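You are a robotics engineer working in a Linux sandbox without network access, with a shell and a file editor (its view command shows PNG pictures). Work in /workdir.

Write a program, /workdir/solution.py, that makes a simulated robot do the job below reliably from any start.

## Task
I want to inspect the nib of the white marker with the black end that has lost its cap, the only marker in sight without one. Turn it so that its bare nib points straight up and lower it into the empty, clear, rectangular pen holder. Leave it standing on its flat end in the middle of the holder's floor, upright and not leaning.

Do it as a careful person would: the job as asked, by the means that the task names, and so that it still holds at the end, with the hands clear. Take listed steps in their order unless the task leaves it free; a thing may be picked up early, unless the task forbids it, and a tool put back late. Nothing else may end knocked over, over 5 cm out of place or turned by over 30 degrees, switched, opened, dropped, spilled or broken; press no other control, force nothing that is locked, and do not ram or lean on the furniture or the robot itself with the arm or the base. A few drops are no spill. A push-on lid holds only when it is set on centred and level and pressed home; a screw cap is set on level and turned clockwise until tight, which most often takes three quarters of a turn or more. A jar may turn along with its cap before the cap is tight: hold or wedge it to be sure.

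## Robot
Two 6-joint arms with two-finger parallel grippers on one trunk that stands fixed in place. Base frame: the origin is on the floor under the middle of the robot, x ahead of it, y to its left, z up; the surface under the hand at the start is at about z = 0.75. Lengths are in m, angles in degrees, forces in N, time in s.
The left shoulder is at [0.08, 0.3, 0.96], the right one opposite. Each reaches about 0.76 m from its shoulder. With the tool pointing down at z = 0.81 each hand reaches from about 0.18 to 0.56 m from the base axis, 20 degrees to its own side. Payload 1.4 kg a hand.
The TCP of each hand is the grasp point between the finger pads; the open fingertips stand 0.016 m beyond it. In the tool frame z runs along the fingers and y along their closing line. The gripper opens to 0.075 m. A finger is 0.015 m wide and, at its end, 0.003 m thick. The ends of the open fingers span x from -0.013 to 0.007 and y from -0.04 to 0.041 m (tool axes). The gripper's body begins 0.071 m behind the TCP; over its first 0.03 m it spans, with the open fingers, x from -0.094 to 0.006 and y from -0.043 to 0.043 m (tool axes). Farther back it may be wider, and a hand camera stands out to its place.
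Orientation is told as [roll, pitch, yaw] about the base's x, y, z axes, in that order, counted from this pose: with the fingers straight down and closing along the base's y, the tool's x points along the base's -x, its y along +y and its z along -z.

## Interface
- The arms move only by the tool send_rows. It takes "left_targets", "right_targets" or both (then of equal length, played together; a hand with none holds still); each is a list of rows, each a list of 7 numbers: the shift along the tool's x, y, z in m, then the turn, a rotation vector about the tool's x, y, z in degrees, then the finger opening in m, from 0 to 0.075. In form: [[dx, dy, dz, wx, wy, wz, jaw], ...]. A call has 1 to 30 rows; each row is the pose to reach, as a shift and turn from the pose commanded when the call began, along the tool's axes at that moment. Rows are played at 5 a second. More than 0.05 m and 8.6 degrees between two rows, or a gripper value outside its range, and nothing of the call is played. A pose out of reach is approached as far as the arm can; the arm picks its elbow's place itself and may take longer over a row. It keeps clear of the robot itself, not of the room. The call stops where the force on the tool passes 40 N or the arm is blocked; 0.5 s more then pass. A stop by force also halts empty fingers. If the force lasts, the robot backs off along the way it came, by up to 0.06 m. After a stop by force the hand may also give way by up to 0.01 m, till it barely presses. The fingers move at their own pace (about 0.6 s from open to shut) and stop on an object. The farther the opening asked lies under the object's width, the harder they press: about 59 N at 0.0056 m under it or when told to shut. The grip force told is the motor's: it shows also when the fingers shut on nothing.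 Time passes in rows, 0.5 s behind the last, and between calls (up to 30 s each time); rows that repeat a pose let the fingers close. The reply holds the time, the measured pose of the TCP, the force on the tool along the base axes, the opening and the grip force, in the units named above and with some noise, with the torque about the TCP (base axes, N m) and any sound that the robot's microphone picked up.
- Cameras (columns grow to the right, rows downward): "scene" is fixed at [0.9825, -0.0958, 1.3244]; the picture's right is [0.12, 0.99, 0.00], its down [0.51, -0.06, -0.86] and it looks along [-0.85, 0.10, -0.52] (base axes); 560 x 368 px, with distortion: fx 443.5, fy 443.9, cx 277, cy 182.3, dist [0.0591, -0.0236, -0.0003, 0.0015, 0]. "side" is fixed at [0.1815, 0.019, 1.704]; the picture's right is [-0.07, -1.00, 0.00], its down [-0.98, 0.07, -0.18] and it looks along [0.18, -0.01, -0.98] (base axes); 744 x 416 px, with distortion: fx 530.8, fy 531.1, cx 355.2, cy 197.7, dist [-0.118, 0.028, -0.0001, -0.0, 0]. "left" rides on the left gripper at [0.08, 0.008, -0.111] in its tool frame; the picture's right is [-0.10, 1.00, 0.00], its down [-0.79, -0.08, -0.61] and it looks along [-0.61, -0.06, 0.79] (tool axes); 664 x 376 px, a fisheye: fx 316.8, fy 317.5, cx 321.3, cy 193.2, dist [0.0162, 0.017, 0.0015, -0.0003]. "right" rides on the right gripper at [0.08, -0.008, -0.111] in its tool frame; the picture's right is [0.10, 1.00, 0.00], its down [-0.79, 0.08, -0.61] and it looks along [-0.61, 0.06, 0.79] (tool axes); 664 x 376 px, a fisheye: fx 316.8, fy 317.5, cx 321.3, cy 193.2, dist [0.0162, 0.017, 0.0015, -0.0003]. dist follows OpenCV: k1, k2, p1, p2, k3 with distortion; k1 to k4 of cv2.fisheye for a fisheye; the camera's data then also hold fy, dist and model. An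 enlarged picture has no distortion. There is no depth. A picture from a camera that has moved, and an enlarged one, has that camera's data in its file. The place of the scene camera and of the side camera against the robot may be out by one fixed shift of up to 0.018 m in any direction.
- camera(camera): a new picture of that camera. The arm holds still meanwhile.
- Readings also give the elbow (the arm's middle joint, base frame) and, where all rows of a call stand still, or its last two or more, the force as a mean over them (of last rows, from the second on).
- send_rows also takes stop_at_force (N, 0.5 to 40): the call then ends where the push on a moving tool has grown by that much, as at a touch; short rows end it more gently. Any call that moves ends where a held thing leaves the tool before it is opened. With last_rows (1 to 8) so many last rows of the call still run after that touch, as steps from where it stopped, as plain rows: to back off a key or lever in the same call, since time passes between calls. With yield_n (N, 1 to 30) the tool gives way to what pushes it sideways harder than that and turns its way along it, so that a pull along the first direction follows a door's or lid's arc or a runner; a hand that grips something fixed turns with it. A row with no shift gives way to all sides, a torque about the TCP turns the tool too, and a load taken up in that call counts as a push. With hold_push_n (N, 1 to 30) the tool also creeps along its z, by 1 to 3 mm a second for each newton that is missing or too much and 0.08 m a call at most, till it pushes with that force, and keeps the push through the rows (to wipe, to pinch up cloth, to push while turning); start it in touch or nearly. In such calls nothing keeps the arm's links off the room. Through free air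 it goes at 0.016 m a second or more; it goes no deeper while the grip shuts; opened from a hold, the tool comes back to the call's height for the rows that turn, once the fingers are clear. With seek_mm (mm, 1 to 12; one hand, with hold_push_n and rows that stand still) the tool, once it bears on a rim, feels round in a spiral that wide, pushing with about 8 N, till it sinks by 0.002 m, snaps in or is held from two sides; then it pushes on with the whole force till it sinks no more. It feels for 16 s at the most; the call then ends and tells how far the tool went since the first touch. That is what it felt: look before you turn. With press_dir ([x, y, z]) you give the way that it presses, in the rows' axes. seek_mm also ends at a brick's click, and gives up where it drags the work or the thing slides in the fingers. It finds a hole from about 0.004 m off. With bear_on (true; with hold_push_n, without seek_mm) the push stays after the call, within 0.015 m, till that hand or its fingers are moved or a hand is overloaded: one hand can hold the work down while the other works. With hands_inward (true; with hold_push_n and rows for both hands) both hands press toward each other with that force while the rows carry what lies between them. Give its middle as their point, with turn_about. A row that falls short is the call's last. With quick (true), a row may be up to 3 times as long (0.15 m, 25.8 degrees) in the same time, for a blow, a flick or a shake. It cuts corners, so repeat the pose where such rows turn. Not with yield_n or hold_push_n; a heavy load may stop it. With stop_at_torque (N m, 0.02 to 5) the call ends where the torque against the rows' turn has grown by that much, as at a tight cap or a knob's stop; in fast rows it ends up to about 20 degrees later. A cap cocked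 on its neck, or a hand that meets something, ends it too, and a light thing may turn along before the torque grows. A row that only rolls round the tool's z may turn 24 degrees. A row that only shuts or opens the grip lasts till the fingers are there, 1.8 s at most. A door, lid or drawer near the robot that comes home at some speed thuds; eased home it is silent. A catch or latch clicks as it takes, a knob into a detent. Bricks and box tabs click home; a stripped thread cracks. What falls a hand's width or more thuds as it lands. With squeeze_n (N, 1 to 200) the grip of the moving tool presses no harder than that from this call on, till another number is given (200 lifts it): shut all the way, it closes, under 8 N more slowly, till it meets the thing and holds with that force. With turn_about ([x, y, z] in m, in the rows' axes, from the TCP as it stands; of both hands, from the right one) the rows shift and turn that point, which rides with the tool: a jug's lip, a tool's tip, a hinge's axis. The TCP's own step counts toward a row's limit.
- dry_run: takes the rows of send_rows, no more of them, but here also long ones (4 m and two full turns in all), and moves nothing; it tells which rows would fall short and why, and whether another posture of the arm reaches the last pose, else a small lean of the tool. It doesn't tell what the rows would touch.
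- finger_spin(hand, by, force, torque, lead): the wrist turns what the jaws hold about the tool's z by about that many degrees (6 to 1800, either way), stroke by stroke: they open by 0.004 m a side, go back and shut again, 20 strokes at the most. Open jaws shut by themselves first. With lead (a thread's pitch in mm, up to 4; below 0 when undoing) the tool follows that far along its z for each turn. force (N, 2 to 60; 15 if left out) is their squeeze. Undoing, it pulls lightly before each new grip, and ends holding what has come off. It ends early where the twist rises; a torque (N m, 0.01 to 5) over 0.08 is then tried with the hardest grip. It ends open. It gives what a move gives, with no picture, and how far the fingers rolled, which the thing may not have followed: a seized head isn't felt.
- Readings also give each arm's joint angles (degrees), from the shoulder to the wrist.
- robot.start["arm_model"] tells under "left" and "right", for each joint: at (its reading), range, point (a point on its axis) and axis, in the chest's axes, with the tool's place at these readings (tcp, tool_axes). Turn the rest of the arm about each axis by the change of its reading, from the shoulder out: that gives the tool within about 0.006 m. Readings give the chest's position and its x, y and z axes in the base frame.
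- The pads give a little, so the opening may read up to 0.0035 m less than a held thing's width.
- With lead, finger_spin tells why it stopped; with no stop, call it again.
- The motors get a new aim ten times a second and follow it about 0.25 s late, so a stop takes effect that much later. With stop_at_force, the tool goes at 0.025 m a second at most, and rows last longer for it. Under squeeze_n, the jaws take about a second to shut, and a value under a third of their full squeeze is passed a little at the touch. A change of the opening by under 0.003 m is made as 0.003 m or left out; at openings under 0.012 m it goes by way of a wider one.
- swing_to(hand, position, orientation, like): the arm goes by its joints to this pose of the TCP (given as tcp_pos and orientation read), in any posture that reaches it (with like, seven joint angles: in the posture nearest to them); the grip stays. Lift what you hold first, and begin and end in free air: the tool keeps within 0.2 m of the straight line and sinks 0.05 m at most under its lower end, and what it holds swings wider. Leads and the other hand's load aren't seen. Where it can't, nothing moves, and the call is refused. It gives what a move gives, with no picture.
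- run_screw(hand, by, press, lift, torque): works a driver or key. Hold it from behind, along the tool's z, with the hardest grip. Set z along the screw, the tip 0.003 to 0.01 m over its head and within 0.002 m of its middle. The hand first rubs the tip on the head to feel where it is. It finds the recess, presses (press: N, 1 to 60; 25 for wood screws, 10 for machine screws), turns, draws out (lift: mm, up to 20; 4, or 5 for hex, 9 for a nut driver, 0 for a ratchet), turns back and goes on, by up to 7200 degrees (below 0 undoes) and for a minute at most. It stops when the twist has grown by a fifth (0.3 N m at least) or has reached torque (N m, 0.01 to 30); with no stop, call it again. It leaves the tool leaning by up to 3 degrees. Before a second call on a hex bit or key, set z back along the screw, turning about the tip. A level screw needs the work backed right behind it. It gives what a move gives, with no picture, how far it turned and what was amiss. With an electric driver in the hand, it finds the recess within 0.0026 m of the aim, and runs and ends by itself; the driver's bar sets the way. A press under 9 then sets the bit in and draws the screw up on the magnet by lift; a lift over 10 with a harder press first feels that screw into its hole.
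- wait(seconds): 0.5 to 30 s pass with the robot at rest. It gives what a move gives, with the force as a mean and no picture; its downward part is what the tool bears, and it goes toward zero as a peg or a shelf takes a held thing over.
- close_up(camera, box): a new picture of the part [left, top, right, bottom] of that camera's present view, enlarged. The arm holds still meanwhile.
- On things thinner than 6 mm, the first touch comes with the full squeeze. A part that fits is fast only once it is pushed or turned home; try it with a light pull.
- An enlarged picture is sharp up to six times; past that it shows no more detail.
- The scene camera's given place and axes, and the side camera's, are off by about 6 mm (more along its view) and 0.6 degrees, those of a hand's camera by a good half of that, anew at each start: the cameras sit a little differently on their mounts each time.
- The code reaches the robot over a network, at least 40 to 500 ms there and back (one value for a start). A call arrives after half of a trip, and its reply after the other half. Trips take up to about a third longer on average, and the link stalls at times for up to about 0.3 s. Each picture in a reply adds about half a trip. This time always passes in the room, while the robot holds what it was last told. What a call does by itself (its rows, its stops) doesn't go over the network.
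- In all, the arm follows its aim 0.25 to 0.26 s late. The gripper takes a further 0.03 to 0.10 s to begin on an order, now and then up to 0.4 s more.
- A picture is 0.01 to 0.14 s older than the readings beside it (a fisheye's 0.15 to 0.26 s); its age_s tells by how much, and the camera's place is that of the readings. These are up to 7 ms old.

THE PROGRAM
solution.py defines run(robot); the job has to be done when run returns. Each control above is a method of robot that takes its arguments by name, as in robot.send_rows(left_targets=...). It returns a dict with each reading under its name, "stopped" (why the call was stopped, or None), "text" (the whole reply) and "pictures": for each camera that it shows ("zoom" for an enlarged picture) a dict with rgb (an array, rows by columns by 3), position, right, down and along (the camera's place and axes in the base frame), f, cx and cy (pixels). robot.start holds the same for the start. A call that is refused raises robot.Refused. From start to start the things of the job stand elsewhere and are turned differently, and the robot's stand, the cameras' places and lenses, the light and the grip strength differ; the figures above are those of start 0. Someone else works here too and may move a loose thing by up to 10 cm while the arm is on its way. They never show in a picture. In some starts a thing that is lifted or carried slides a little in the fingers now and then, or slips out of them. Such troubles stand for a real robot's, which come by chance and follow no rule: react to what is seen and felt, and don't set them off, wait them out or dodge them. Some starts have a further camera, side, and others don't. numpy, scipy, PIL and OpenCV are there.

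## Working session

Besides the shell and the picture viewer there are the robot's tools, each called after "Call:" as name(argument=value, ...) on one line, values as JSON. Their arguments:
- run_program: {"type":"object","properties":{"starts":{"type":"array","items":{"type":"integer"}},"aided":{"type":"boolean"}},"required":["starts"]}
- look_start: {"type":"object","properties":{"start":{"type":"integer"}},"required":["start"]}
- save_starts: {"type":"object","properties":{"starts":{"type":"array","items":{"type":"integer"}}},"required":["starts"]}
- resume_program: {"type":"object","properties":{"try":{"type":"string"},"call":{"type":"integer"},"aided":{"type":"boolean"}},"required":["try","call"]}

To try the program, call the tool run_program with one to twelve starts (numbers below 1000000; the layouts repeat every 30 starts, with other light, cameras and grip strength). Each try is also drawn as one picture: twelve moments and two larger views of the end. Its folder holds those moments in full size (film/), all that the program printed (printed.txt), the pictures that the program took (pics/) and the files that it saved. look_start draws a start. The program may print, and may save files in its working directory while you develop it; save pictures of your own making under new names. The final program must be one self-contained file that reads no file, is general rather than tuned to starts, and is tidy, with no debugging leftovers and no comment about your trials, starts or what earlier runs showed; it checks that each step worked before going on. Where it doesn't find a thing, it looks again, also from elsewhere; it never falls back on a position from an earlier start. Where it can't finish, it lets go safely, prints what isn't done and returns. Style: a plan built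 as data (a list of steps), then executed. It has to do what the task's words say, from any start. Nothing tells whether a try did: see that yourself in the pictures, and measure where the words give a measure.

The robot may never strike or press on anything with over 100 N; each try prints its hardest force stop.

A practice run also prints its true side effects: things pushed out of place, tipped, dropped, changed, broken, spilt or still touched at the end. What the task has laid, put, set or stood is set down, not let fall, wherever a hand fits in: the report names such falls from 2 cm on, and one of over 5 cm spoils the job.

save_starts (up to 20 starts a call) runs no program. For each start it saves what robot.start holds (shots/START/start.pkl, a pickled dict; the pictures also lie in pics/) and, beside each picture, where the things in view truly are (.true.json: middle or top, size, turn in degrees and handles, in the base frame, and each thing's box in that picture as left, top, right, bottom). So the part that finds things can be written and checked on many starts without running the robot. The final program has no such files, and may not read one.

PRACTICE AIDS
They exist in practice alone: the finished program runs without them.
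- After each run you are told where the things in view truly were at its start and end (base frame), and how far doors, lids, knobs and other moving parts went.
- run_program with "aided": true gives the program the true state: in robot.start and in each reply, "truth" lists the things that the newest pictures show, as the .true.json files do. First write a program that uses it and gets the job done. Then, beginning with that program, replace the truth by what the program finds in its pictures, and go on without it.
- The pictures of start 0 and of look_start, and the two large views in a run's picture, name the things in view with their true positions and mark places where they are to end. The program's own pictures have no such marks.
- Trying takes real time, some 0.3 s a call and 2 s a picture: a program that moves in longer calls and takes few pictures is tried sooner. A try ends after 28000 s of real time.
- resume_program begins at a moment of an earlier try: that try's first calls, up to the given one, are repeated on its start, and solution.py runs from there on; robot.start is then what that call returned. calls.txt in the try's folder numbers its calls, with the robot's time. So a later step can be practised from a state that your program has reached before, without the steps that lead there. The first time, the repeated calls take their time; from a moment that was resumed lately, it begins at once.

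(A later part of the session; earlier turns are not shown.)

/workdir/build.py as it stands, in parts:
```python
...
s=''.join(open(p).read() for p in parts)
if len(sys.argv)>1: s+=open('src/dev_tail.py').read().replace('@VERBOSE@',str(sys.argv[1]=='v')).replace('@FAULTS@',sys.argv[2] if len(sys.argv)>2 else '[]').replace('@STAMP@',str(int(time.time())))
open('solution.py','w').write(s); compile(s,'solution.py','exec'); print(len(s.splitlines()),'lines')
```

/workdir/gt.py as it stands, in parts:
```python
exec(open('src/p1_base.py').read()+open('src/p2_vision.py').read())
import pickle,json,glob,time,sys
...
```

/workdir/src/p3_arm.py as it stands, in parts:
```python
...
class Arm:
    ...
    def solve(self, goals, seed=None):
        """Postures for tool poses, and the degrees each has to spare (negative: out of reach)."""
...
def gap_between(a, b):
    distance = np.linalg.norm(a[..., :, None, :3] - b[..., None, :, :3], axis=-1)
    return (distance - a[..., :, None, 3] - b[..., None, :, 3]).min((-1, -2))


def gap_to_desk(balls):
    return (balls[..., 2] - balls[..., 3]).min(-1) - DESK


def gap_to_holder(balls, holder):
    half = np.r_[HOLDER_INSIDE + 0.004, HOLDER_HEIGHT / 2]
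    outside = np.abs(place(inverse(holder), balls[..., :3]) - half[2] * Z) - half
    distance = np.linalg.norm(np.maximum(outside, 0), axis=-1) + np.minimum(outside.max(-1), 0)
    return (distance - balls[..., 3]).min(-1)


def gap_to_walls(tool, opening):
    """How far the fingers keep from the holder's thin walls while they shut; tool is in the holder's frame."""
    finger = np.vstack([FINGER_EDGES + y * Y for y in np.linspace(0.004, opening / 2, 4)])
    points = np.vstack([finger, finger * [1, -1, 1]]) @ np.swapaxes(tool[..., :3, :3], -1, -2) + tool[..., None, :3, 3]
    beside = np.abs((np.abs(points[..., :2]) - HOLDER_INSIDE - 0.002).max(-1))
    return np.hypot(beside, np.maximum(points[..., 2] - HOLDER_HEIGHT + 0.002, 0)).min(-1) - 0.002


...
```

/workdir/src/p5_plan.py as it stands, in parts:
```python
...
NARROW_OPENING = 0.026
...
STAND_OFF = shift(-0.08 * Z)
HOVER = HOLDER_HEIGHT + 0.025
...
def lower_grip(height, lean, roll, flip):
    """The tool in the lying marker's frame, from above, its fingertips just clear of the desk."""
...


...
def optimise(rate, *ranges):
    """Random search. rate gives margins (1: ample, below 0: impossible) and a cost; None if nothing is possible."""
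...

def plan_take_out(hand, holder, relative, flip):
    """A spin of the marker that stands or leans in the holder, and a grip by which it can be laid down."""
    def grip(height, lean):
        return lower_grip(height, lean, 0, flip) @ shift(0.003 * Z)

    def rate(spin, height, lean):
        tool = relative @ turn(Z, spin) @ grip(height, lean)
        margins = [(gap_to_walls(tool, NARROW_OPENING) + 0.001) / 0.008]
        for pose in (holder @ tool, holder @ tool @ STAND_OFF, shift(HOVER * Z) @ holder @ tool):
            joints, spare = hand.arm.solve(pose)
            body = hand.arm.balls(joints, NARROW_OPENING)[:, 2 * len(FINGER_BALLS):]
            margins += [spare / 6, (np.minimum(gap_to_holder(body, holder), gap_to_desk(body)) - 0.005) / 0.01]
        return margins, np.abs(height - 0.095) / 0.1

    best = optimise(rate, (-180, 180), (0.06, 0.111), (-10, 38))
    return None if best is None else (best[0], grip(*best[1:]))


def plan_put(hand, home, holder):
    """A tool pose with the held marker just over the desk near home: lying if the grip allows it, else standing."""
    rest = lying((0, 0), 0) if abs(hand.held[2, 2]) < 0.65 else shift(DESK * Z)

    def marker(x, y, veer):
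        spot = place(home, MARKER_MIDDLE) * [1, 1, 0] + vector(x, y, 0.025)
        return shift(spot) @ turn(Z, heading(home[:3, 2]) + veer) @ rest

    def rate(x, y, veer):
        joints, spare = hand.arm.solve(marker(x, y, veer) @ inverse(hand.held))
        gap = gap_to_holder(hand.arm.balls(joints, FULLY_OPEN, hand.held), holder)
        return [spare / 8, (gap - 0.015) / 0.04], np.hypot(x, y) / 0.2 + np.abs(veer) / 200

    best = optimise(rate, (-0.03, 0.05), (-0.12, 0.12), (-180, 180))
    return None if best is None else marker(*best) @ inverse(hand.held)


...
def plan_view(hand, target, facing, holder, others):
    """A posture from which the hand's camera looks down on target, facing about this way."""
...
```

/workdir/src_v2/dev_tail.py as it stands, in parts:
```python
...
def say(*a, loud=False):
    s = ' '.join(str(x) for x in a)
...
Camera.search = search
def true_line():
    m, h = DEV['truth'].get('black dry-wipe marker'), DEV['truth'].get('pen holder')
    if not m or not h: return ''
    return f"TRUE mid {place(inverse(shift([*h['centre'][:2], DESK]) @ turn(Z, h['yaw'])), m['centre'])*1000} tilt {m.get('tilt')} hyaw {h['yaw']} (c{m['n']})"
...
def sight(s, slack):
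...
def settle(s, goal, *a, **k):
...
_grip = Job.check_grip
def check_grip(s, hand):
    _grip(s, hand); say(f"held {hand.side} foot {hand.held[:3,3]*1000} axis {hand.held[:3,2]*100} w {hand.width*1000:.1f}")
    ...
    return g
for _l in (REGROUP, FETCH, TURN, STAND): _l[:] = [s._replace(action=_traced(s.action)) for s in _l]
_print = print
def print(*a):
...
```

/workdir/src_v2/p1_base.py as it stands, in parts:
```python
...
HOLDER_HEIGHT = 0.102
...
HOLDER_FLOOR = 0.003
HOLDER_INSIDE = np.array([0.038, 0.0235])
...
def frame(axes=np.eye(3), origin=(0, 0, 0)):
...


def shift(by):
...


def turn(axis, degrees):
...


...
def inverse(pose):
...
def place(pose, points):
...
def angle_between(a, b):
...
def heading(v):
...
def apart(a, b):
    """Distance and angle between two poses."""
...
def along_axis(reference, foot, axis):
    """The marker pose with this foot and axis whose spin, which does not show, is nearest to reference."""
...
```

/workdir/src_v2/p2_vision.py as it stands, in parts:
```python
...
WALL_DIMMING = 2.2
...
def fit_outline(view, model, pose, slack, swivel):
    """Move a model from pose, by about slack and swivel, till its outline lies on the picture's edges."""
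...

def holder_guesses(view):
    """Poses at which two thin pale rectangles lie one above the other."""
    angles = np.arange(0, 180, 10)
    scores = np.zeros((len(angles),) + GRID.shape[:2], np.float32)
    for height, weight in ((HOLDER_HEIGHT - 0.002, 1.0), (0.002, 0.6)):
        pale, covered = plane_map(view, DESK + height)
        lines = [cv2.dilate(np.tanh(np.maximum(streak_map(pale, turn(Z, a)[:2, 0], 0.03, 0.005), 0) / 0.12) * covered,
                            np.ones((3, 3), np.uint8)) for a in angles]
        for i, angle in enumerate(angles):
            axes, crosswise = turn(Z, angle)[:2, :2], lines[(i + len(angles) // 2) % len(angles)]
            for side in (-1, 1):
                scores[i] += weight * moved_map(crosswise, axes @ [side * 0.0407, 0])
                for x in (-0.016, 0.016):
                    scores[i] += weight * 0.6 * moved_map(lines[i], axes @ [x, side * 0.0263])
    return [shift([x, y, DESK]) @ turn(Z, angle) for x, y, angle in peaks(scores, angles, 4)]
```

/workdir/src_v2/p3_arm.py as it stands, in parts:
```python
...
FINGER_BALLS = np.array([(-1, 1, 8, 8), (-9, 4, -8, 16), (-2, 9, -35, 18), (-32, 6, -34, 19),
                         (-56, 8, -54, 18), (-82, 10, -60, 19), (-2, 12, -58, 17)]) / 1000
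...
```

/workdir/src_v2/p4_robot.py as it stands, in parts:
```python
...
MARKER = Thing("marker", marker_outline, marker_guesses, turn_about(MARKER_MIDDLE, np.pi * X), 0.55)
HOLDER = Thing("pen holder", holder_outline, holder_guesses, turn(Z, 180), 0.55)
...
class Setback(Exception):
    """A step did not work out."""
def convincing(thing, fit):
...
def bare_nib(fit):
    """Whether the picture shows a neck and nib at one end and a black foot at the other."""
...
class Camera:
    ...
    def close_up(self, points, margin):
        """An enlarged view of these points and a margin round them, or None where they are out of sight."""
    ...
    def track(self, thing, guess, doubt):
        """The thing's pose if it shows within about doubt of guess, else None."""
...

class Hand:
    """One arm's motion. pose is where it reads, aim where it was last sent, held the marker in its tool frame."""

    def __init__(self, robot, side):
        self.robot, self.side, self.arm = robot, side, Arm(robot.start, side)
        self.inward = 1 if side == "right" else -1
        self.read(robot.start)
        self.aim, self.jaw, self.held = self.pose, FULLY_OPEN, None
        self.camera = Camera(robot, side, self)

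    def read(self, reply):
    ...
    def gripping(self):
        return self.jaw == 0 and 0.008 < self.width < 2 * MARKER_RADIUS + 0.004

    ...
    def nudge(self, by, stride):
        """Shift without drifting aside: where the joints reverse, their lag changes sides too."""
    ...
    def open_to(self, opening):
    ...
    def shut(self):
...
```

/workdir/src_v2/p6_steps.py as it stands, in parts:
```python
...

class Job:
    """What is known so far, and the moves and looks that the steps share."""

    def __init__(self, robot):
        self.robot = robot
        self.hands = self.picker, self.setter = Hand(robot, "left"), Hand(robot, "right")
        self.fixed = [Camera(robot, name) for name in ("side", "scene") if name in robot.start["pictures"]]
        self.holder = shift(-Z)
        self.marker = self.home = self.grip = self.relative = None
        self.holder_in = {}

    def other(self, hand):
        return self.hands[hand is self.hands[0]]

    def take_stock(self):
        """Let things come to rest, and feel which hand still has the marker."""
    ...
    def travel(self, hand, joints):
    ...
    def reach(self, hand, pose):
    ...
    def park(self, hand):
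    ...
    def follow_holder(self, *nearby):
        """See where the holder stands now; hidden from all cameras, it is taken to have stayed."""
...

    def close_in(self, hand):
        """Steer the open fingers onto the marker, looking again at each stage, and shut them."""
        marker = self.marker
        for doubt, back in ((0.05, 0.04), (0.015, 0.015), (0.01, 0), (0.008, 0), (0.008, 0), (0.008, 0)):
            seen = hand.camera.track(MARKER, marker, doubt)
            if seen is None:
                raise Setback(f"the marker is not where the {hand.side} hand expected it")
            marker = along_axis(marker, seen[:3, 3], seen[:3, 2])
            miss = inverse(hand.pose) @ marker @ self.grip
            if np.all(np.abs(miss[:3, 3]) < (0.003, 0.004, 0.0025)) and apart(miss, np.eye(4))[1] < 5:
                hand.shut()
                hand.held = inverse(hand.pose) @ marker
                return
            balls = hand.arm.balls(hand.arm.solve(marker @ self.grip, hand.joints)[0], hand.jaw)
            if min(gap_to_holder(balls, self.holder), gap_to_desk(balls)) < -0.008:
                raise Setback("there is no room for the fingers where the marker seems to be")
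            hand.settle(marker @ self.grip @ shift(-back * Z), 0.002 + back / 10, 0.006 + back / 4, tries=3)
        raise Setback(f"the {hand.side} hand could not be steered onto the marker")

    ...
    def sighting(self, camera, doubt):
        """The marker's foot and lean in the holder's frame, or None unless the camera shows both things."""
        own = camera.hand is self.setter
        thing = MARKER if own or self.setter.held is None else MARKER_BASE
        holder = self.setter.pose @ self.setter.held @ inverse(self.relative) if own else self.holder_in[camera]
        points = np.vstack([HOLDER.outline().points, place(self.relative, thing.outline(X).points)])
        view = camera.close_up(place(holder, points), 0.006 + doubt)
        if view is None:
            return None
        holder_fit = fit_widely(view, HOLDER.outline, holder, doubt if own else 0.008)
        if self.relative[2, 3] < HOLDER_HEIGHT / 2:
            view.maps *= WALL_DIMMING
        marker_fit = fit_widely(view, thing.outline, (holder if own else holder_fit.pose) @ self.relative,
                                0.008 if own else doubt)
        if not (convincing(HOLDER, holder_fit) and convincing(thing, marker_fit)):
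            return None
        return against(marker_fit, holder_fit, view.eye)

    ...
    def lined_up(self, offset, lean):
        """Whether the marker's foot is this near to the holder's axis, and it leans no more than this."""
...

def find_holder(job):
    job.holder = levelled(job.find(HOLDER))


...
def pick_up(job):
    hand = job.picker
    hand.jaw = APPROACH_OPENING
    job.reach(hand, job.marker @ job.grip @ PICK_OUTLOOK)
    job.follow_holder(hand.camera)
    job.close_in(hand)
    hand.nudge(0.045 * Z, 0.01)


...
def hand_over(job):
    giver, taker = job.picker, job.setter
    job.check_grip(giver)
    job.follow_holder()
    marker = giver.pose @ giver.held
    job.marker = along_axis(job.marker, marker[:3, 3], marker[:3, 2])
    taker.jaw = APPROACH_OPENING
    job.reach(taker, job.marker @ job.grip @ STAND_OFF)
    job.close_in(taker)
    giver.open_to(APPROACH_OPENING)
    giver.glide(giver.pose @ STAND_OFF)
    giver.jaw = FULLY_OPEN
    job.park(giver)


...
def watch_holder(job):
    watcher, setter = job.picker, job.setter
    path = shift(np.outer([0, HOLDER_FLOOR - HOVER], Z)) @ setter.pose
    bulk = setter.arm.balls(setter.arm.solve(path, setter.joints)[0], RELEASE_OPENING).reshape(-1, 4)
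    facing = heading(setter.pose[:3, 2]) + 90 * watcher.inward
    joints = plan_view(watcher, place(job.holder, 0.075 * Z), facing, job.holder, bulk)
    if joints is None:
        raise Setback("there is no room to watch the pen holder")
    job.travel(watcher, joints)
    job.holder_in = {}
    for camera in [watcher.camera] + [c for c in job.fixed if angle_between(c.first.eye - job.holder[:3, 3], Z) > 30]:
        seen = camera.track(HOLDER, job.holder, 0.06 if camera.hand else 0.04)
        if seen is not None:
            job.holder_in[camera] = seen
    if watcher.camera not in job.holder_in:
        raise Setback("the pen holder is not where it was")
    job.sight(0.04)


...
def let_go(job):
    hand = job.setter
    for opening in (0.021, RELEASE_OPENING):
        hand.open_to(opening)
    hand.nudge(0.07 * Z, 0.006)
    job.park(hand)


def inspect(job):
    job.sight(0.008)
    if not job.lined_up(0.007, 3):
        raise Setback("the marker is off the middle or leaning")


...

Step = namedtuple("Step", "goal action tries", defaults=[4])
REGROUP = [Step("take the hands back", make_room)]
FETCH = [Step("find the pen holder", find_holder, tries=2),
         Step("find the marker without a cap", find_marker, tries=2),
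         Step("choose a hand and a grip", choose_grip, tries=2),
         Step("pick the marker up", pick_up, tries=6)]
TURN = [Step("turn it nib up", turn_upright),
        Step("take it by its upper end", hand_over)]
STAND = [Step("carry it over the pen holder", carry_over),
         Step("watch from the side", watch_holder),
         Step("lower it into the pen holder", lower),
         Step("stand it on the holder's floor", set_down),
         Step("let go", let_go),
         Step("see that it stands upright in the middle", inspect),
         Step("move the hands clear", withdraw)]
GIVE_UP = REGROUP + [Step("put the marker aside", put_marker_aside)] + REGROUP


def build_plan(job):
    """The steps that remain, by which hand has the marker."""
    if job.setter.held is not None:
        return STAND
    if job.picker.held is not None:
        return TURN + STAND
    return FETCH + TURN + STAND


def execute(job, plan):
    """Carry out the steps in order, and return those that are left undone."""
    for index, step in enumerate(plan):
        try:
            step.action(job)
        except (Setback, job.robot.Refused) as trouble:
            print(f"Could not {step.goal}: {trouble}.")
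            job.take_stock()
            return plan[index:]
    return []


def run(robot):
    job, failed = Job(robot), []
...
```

```bash
cd /workdir && python3 - <<'EOF'
p='src/p5_plan.py'; s=open(p).read()
a=s.index('def plan_take_out'); b=s.index('def plan_put(')
s=s[:a]+'''def plan_take_out(hand, holder, relative):
    """The marker's pose in the holder, spun to suit the hand, and a grip by which it can then be laid down."""
    def poses(spin, height, lean, flip):
        return relative @ turn(Z, spin), lower_grip(height, lean, 0, 180 * (flip > 0)) @ shift(0.002 * Z)

    def rate(spin, height, lean, flip):
        tool = np.matmul(*poses(spin, height, lean, flip))
        margins = [(gap_to_walls(tool, NARROW_OPENING) + 0.002) / 0.009]
        for pose in (holder @ tool, holder @ tool @ STAND_OFF, shift(HOVER * Z) @ holder @ tool):
            joints, spare = hand.arm.solve(pose)
            body = hand.arm.balls(joints, NARROW_OPENING)[:, 2 * len(FINGER_BALLS):]
            margins += [spare / 6, (np.minimum(gap_to_holder(body, holder), gap_to_desk(body)) - 0.005) / 0.01]
        return margins, np.abs(height - 0.095) / 0.1

    best = optimise(rate, (-180, 180), (0.06, 0.111), (-10, 38), (-1, 1))
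    return None if best is None else poses(*best)


'''+s[b:]
open(p,'w').write(s)

p='src/p2_vision.py'; s=open(p).read()
s=s.replace('''def holder_guesses(view):''','''def inside_guesses():
    """Poses in which the marker can stand or lean inside the holder, in the holder's frame."""
    spots = np.array([*product((-1, 0, 1), repeat=2)]) * (HOLDER_INSIDE - 0.012)
    return [along_axis(np.eye(4), [*foot, HOLDER_FLOOR], [*(top - foot), HOLDER_HEIGHT])
            for foot, top in product(spots, spots)]


def holder_guesses(view):''')
open(p,'w').write(s)

p='src/p4_robot.py'; s=open(p).read()
s=s.replace('''

class Hand:''','''
    def search_inside(self, holder):
        """The marker's pose in the frame of the holder that this camera sees there, if it shows inside, else None."""
        view = self.close_up(place(holder, HOLDER.outline().points), 0.035)
        view.maps *= WALL_DIMMING
        fit = max((fit_outline(view, MARKER.outline, holder @ guess, 0.005, 4) for guess in inside_guesses()), key=support)
        return inverse(holder) @ fit.pose if convincing(MARKER, fit) and bare_nib(fit) else None


class Hand:''')
s=s.replace("0.008 < self.width","0.006 < self.width")
open(p,'w').write(s)

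p='src/p6_steps.py'; s=open(p).read()
s=s.replace('''        self.holder_in = {}

    def other''','''        self.holder_in = {}
        self.inside = self.released = False

    def other''')
a=s.index('    def close_in'); b=s.index('    def check_grip')
s=s[:a]+'''    def watch(self, hand, facing, others):
        """Turn the hand's camera on the holder, and note where each camera that looks from the side sees it."""
        joints = plan_view(hand, place(self.holder, 0.075 * Z), facing, self.holder, others)
        if joints is None:
            raise Setback("there is no room to watch the pen holder")
        self.travel(hand, joints)
        slanting = [camera for camera in self.fixed if angle_between(camera.first.eye - self.holder[:3, 3], Z) > 30]
        seen = {camera: camera.track(HOLDER, self.holder, 0.06 if camera.hand else 0.04)
                for camera in [hand.camera, *slanting]}
        self.holder_in = {camera: pose for camera, pose in seen.items() if pose is not None}
        if hand.camera not in self.holder_in:
            raise Setback("the pen holder is not where it was")

    def close_in(self, hand, thing, pose, grip):
        """Steer the fingers to grip in the thing's frame, look by look, and shut them; gives its pose in the tool's."""
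        other = self.other(hand)
        for doubt, back in ((0.05, 0.04), (0.015, 0.015), (0.01, 0), (0.008, 0), (0.008, 0), (0.008, 0)):
            seen = hand.camera.track(thing, pose, doubt)
            if seen is None:
                raise Setback(f"the {thing.name} is not where the {hand.side} hand expected it")
            pose = seen if thing is HOLDER else along_axis(pose, seen[:3, 3], seen[:3, 2])
            miss = inverse(hand.pose) @ pose @ grip
            if np.all(np.abs(miss[:3, 3]) < (0.003, 0.004, 0.0025)) and apart(miss, np.eye(4))[1] < 5:
                hand.shut()
                return inverse(hand.pose) @ pose
            balls = hand.arm.balls(hand.arm.solve(pose @ grip, hand.joints)[0], hand.jaw)
            gaps = [gap_to_desk(balls), gap_between(balls, other.arm.balls(other.joints, other.width))]
            if min(gaps + [gap_to_holder(balls, self.holder)] * (thing is MARKER)) < -0.008:
                raise Setback("there is no room for the fingers where the marker seems to be")
            hand.settle(pose @ grip @ shift(-back * Z), 0.002 + back / 10, 0.006 + back / 4, tries=3)
        raise Setback(f"the {hand.side} hand could not be steered onto the marker")

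'''+s[b:]
s=s.replace('''        own = camera.hand is self.setter
''','''        own = camera not in self.holder_in
''')
s=s.replace('''def find_holder(job):''','''def look_into_holder(job):
    """Once the marker has been over the holder and neither hand has it, it may be inside."""
    job.inside = False
    if job.relative is None or any(hand.held is not None for hand in job.hands):
        return
    job.follow_holder()
    job.watch(job.picker, 65 * job.picker.inward, job.setter.balls())
    for camera, holder in job.holder_in.items():
        relative = camera.search_inside(holder)
        if relative is not None:
            job.relative = relative
            for doubt in (0.02, 0.008):
                job.sight(doubt)
            job.inside = np.all(np.abs(job.relative[:3, 3]) < (*HOLDER_INSIDE, 0.015))
            break
    job.park(job.picker)


def choose_grip_inside(job):
    options = {hand: plan_take_out(hand, job.holder, job.relative) for hand in job.hands}
    gaps = {hand: gap_to_walls(np.matmul(*poses), NARROW_OPENING) for hand, poses in options.items() if poses}
    if not gaps:
        raise Setback("the fingers do not fit where the marker leans")
    job.picker = max(gaps, key=gaps.get)
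    job.setter, (job.relative, job.grip) = job.other(job.picker), options[job.picker]


def take_out(job):
    hand, grip = job.picker, job.relative @ job.grip
    hand.jaw, job.released = NARROW_OPENING, False
    job.reach(hand, job.holder @ grip @ STAND_OFF)
    hand.held = job.close_in(hand, HOLDER, job.holder, grip) @ job.relative
    hand.nudge(HOVER * Z, 0.006)


def find_holder(job):''')
s=s.replace('''    job.close_in(hand)
''','''    hand.held = job.close_in(hand, MARKER, job.marker, job.grip)
''')
s=s.replace('''    job.close_in(taker)
''','''    taker.held = job.close_in(taker, MARKER, job.marker, job.grip)
''')
a=s.index("    facing = heading(setter.pose"); b=s.index("    job.sight(0.04)")
s=s[:a]+'''    job.watch(watcher, heading(setter.pose[:3, 2]) + 90 * watcher.inward, bulk)
'''+s[b:]
s=s.replace('''        hand.open_to(opening)
    hand.nudge(0.07''','''        hand.open_to(opening)
    job.released = True
    hand.nudge(0.07''')
a=s.index('Step = namedtuple')
s=s[:a]+'''Step = namedtuple("Step", "goal action tries", defaults=[4])
MAKE_ROOM = Step("take the hands back", make_room)
PUT_ASIDE = Step("lay the marker on the desk", put_marker_aside)
REGROUP = [MAKE_ROOM, Step("look into the pen holder", look_into_holder)]
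TAKE_OUT = [Step("choose a grip on the marker in the pen holder", choose_grip_inside, tries=2),
            Step("take it out", take_out),
            PUT_ASIDE,
            MAKE_ROOM]
FETCH = [Step("find the pen holder", find_holder, tries=2),
         Step("find the marker without a cap", find_marker, tries=2),
         Step("choose a hand and a grip", choose_grip, tries=2),
         Step("pick the marker up", pick_up, tries=6)]
TURN = [Step("turn it nib up", turn_upright),
        Step("take it by its upper end", hand_over)]
STAND = [Step("carry it over the pen holder", carry_over),
         Step("watch from the side", watch_holder),
         Step("lower it into the pen holder", lower),
         Step("stand it on the holder's floor", set_down),
         Step("let go", let_go),
         Step("see that it stands upright in the middle", inspect),
         Step("move the hands clear", withdraw)]
GIVE_UP = [MAKE_ROOM, PUT_ASIDE, MAKE_ROOM]


def build_plan(job):
    """The steps that remain, by where the marker is."""
    if job.setter.held is not None:
        return STAND
    if job.picker.held is not None:
        return TURN + STAND
    if not job.inside:
        return FETCH + TURN + STAND
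    if job.released and job.lined_up(*STANDS_WELL):
        return []
    return TAKE_OUT + FETCH + TURN + STAND


def execute(job, plan):
    """Carry out the steps in order, and return the one that fails, if any."""
    for step in plan:
        try:
            step.action(job)
        except (Setback, job.robot.Refused) as trouble:
            print(f"Could not {step.goal}: {trouble}.")
            job.take_stock()
            return step
    return None


def run(robot):
    job, failures = Job(robot), []
    failed = execute(job, build_plan(job))
    while failed:
        failures.append(failed)
        if failures.count(failed) >= failed.tries:
            for step in GIVE_UP:
                execute(job, [step])
            print("Not done: the marker does not stand nib up in the middle of the pen holder.")
            return
        failed = execute(job, REGROUP) or execute(job, build_plan(job))
    print("The marker stands nib up in the middle of the pen holder.")
'''
s=s.replace("job.lined_up(0.007, 3)","job.lined_up(*STANDS_WELL)")
s=s.replace('''class Job:''','''STANDS_WELL = (0.007, 3)


class Job:''')
open(p,'w').write(s)

p='src/dev_tail.py'; s=open(p).read()
s=s.replace("for _l in (REGROUP, FETCH, TURN, STAND)","for _l in (REGROUP, TAKE_OUT, FETCH, TURN, STAND, GIVE_UP)")
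s=s.replace('''def true_line''','''_inside = Camera.search_inside
def search_inside(s, holder):
    r = _inside(s, holder); say('  inside', s.name, None if r is None else f"{r[:3,3]*1000} mid {place(r, 0.064*Z)*1000} tilt {angle_between(r[:3,2], Z):.0f}", true_line(), loud=True)
    return r
Camera.search_inside = search_inside
def true_line''')
open(p,'w').write(s)
EOF
python3 build.py q "[('drop','lower',0.2),('drop','lower',0.2),('drop','lower',0.1),('drop','lower',0.2)]"
```

```text
1432 lines
```

Call:
run_program(starts=[13,14,22,25], aided=true)

```text
start 13: the program ran to its end; ended at 377 s after 183 calls; force stops 0; side effects: none; picture: runs/021_start13/film.png
truly, at the start (base frame, m): black dry-wipe marker middle [0.457, 0.037, 0.758], turned -167.0 degrees; pen holder middle [0.433, -0.146, 0.801], turned -173.0 degrees; scale tare key middle [0.673, 0.285, 0.766], slid to -0.0 (shut 0.0, open 0.002); scale power key middle [0.688, 0.396, 0.766], slid to -0.0 (shut 0.0, open 0.002); charging pad middle [0.65, -0.535, 0.754], turned -90.0 degrees; desk scale middle [0.756, 0.33, 0.759], turned -98.0 degrees; exercise book's right page middle [0.757, -0.09, 0.754], its own corners [[0.644, -0.034, 0.752], [0.661, -0.171, 0.754], [0.87, -0.145, 0.753], [0.852, -0.008, 0.752]], 100% lying open; exercise book middle [0.757, -0.091, 0.752], turned -83.0 degrees; exercise book's left page middle [0.739, 0.049, 0.754], its own corners [[0.627, 0.104, 0.753], [0.644, -0.033, 0.752], [0.852, -0.006, 0.752], [0.835, 0.13, 0.756]], 100% lying open; exercise book cover middle [0.74, 0.047, 0.752], turned to 0.0 degrees (shut 180.0, open 0.0)
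truly, at the end (base frame, m): black dry-wipe marker middle [0.434, -0.148, 0.817], turned 22.0 degrees; pen holder middle [0.433, -0.146, 0.801], turned -173.0 degrees; scale tare key middle [0.673, 0.285, 0.766], slid to -0.0 (shut 0.0, open 0.002); scale power key middle [0.688, 0.396, 0.766], slid to -0.0 (shut 0.0, open 0.002); desk scale middle [0.756, 0.33, 0.759], turned -98.0 degrees; charging pad middle [0.65, -0.535, 0.754], turned -90.0 degrees
truly, parts that move: scale tare key slides from 0 (shut) to 2 (open) mm: -0 at the start, -0 to -0 on the way, -0 at the end; scale power key slides from 0 (shut) to 2 (open) mm: -0 at the start, -0 to -0 on the way, -0 at the end; exercise book cover turns from 180 (shut) to 0 (open) degrees: 0 at the start, 0 to 0 on the way, 0 at the end; right desk drawer slides from 0 (shut) to 320 (open) mm: 0 at the start, 0 to 0 on the way, 0 at the end
[0 c0] fault 1 ('drop', 'lower', 0.2)
[86 c46] FAULT drop at row 0 of 3
Could not lower it into the pen holder: the marker slipped out of the fingers.
[117 c55]   inside left [-5.   9.   2.3] mid [-6.6 12.3 66.2] tilt 3 TRUE mid [-5.   8.7 67. ] tilt 0 hyaw -173.0 (c55)
Could not take it out: the pen holder is not where the left hand expected it.
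[175 c79]   inside left [-4.4  7.7  4.1] mid [-3.9  6.3 68. ] tilt 1 TRUE mid [-5.   8.7 67. ] tilt 0 hyaw -173.0 (c79)
The marker stands nib up in the middle of the pen holder.
[377 c183] end TRUE mid [-0.7  2.1 67. ] tilt 0 hyaw -173.0 (c183)

start 14: the program ran to its end; ended at 335 s after 176 calls; force stops 0; side effects: none; picture: runs/021_start14/film.png
truly, at the start (base frame, m): black dry-wipe marker middle [0.507, 0.037, 0.758], turned -167.0 degrees; pen holder middle [0.519, -0.075, 0.801], turned 83.0 degrees; right desk drawer middle [0.579, -0.22, 0.652], slid to 0.0 (shut 0.0, open 0.32); scale tare key middle [0.723, 0.285, 0.766], slid to -0.0 (shut 0.0, open 0.002); left desk drawer middle [0.579, 0.5, 0.652], slid to 0.0 (shut 0.0, open 0.32); scale power key middle [0.738, 0.396, 0.766], slid to -0.0 (shut 0.0, open 0.002); charging pad middle [0.7, -0.535, 0.754], turned -90.0 degrees; desk scale middle [0.806, 0.33, 0.759], turned -98.0 degrees
truly, at the end (base frame, m): black dry-wipe marker middle [0.519, -0.078, 0.817], turned 146.0 degrees; pen holder middle [0.517, -0.076, 0.801], turned 82.0 degrees; scale tare key middle [0.723, 0.285, 0.766], slid to -0.0 (shut 0.0, open 0.002); right desk drawer middle [0.579, -0.22, 0.652], slid to 0.0 (shut 0.0, open 0.32); scale power key middle [0.738, 0.396, 0.766], slid to -0.0 (shut 0.0, open 0.002)
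truly, parts that move: right desk drawer slides from 0 (shut) to 320 (open) mm: 0 at the start, 0 to 0 on the way, 0 at the end; scale tare key slides from 0 (shut) to 2 (open) mm: -0 at the start, -0 to -0 on the way, -0 at the end; left desk drawer slides from 0 (shut) to 320 (open) mm: 0 at the start, 0 to 0 on the way, 0 at the end; scale power key slides from 0 (shut) to 2 (open) mm: -0 at the start, -0 to -0 on the way, -0 at the end; exercise book cover turns from 180 (shut) to 0 (open) degrees: 0 at the start, 0 to 0 on the way, 0 at the end
[0 c0] fault 3 ('drop', 'lower', 0.2)
[71 c46] FAULT drop at row 0 of 3
Could not lower it into the pen holder: the marker slipped out of the fingers.
[92 c55]   inside left [ 5.7 11.9  5.6] mid [-16.4  15.   65.6] tilt 20 TRUE mid [-16.7  15.3  65. ] tilt 22 hyaw 84.0 (c55)
Could not take it out: the pen holder is not where the right hand expected it.
[133 c72]   inside right None TRUE mid [-16.7  15.3  65. ] tilt 22 hyaw 84.0 (c72)
[133 c73]   inside scene [ 8.8 10.8 10. ] mid [-14.9  12.8  69.4] tilt 22 TRUE mid [-16.7  15.3  65. ] tilt 22 hyaw 84.0 (c73)
Could not lay the marker on the desk: the marker slipped out of the fingers.
[210 c101]   inside right None TRUE mid [102.2  27.5   9. ] tilt 90 hyaw 82.0 (c101)
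[210 c102]   inside scene None TRUE mid [102.2  27.5   9. ] tilt 90 hyaw 82.0 (c102)
The marker stands nib up in the middle of the pen holder.
[335 c176] end TRUE mid [-1.7 -2.3 67. ] tilt 0 hyaw 82.0 (c176)

start 22: the program ran to its end; ended at 269 s after 150 calls; force stops 0; side effects: none; picture: runs/021_start22/film.png
truly, at the start (base frame, m): black dry-wipe marker middle [0.457, 0.087, 0.758], turned -167.0 degrees; pen holder middle [0.391, -0.173, 0.801], turned -86.0 degrees; scale tare key middle [0.673, 0.335, 0.766], slid to -0.0 (shut 0.0, open 0.002); charging pad middle [0.65, -0.485, 0.754], turned -90.0 degrees; scale power key middle [0.688, 0.446, 0.766], slid to -0.0 (shut 0.0, open 0.002); desk scale middle [0.756, 0.38, 0.759], turned -98.0 degrees; exercise book's left page middle [0.739, 0.099, 0.754], its own corners [[0.627, 0.154, 0.753], [0.644, 0.017, 0.752], [0.852, 0.044, 0.752], [0.835, 0.18, 0.756]], 100% lying open; exercise book cover middle [0.74, 0.097, 0.752], turned to 0.0 degrees (shut 180.0, open 0.0); charging pad lead middle [0.751, -0.528, 0.752]
truly, at the end (base frame, m): black dry-wipe marker middle [0.392, -0.173, 0.817], turned 129.0 degrees; pen holder middle [0.391, -0.173, 0.801], turned -86.0 degrees; scale tare key middle [0.673, 0.335, 0.766], slid to -0.0 (shut 0.0, open 0.002); scale power key middle [0.688, 0.446, 0.766], slid to -0.0 (shut 0.0, open 0.002); charging pad middle [0.65, -0.485, 0.754], turned -90.0 degrees; desk scale middle [0.756, 0.38, 0.759], turned -98.0 degrees
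truly, parts that move: scale tare key slides from 0 (shut) to 2 (open) mm: -0 at the start, -0 to -0 on the way, -0 at the end; scale power key slides from 0 (shut) to 2 (open) mm: -0 at the start, -0 to -0 on the way, -0 at the end; exercise book cover turns from 180 (shut) to 0 (open) degrees: 0 at the start, 0 to 0 on the way, 0 at the end
[0 c0] fault 0 ('drop', 'lower', 0.2)
[62 c44] FAULT drop at row 0 of 4
Could not lower it into the pen holder: the marker slipped out of the fingers.
[90 c53]   inside left [10.4  0.8  5. ] mid [25.9 -1.6 67.1] tilt 14 TRUE mid [23.9 -2.7 67. ] tilt 12 hyaw -86.0 (c53)
The marker stands nib up in the middle of the pen holder.
[269 c150] end TRUE mid [ 0.1  1.  67. ] tilt 0 hyaw -86.0 (c150)

start 25: the program ran to its end; ended at 291 s after 165 calls; force stops 0; side effects: none; picture: runs/021_start25/film.png
truly, at the start (base frame, m): black dry-wipe marker middle [0.457, 0.087, 0.758], turned -167.0 degrees; pen holder middle [0.51, -0.063, 0.801], turned 136.0 degrees; scale tare key middle [0.673, 0.335, 0.766], slid to -0.0 (shut 0.0, open 0.002); charging pad middle [0.65, -0.485, 0.754], turned -90.0 degrees; scale power key middle [0.688, 0.446, 0.766], slid to -0.0 (shut 0.0, open 0.002); desk scale middle [0.756, 0.38, 0.759], turned -98.0 degrees; exercise book's left page middle [0.739, 0.099, 0.754], its own corners [[0.627, 0.154, 0.753], [0.644, 0.017, 0.752], [0.852, 0.044, 0.752], [0.835, 0.18, 0.756]], 100% lying open; exercise book cover middle [0.74, 0.097, 0.752], turned to 0.0 degrees (shut 180.0, open 0.0); charging pad lead middle [0.751, -0.528, 0.752]
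truly, at the end (base frame, m): black dry-wipe marker middle [0.509, -0.063, 0.817], turned -83.0 degrees; pen holder middle [0.51, -0.063, 0.801], turned 136.0 degrees; scale tare key middle [0.673, 0.335, 0.766], slid to -0.0 (shut 0.0, open 0.002); scale power key middle [0.688, 0.446, 0.766], slid to -0.0 (shut 0.0, open 0.002); charging pad middle [0.65, -0.485, 0.754], turned -90.0 degrees; desk scale middle [0.756, 0.38, 0.759], turned -98.0 degrees
truly, parts that move: scale tare key slides from 0 (shut) to 2 (open) mm: -0 at the start, -0 to -0 on the way, -0 at the end; scale power key slides from 0 (shut) to 2 (open) mm: -0 at the start, -0 to -0 on the way, -0 at the end; exercise book cover turns from 180 (shut) to 0 (open) degrees: 0 at the start, 0 to 0 on the way, 0 at the end; controller back button slides from 0 (shut) to 2 (open) mm: -0 at the start, -0 to -0 on the way, -0 at the end; controller pairing button slides from 0 (shut) to 2 (open) mm: -0 at the start, -0 to -0 on the way, -0 at the end; thumb stick turns from 0 (shut) to 20 (open) degrees: 0 at the start, 0 to 0 on the way, 0 at the end
[0 c0] fault 2 ('drop', 'lower', 0.1)
[84 c55] FAULT drop at row 3 of 6
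Could not lower it into the pen holder: the marker slipped out of the fingers.
[102 c64]   inside left [-2.3  0.   1.5] mid [-7.3  2.4 65.3] tilt 5 TRUE mid [-0.7 -0.7 67. ] tilt 0 hyaw 136.0 (c64)
The marker stands nib up in the middle of the pen holder.
[291 c165] end TRUE mid [ 0.7  0.7 67. ] tilt 0 hyaw 136.0 (c165)
```

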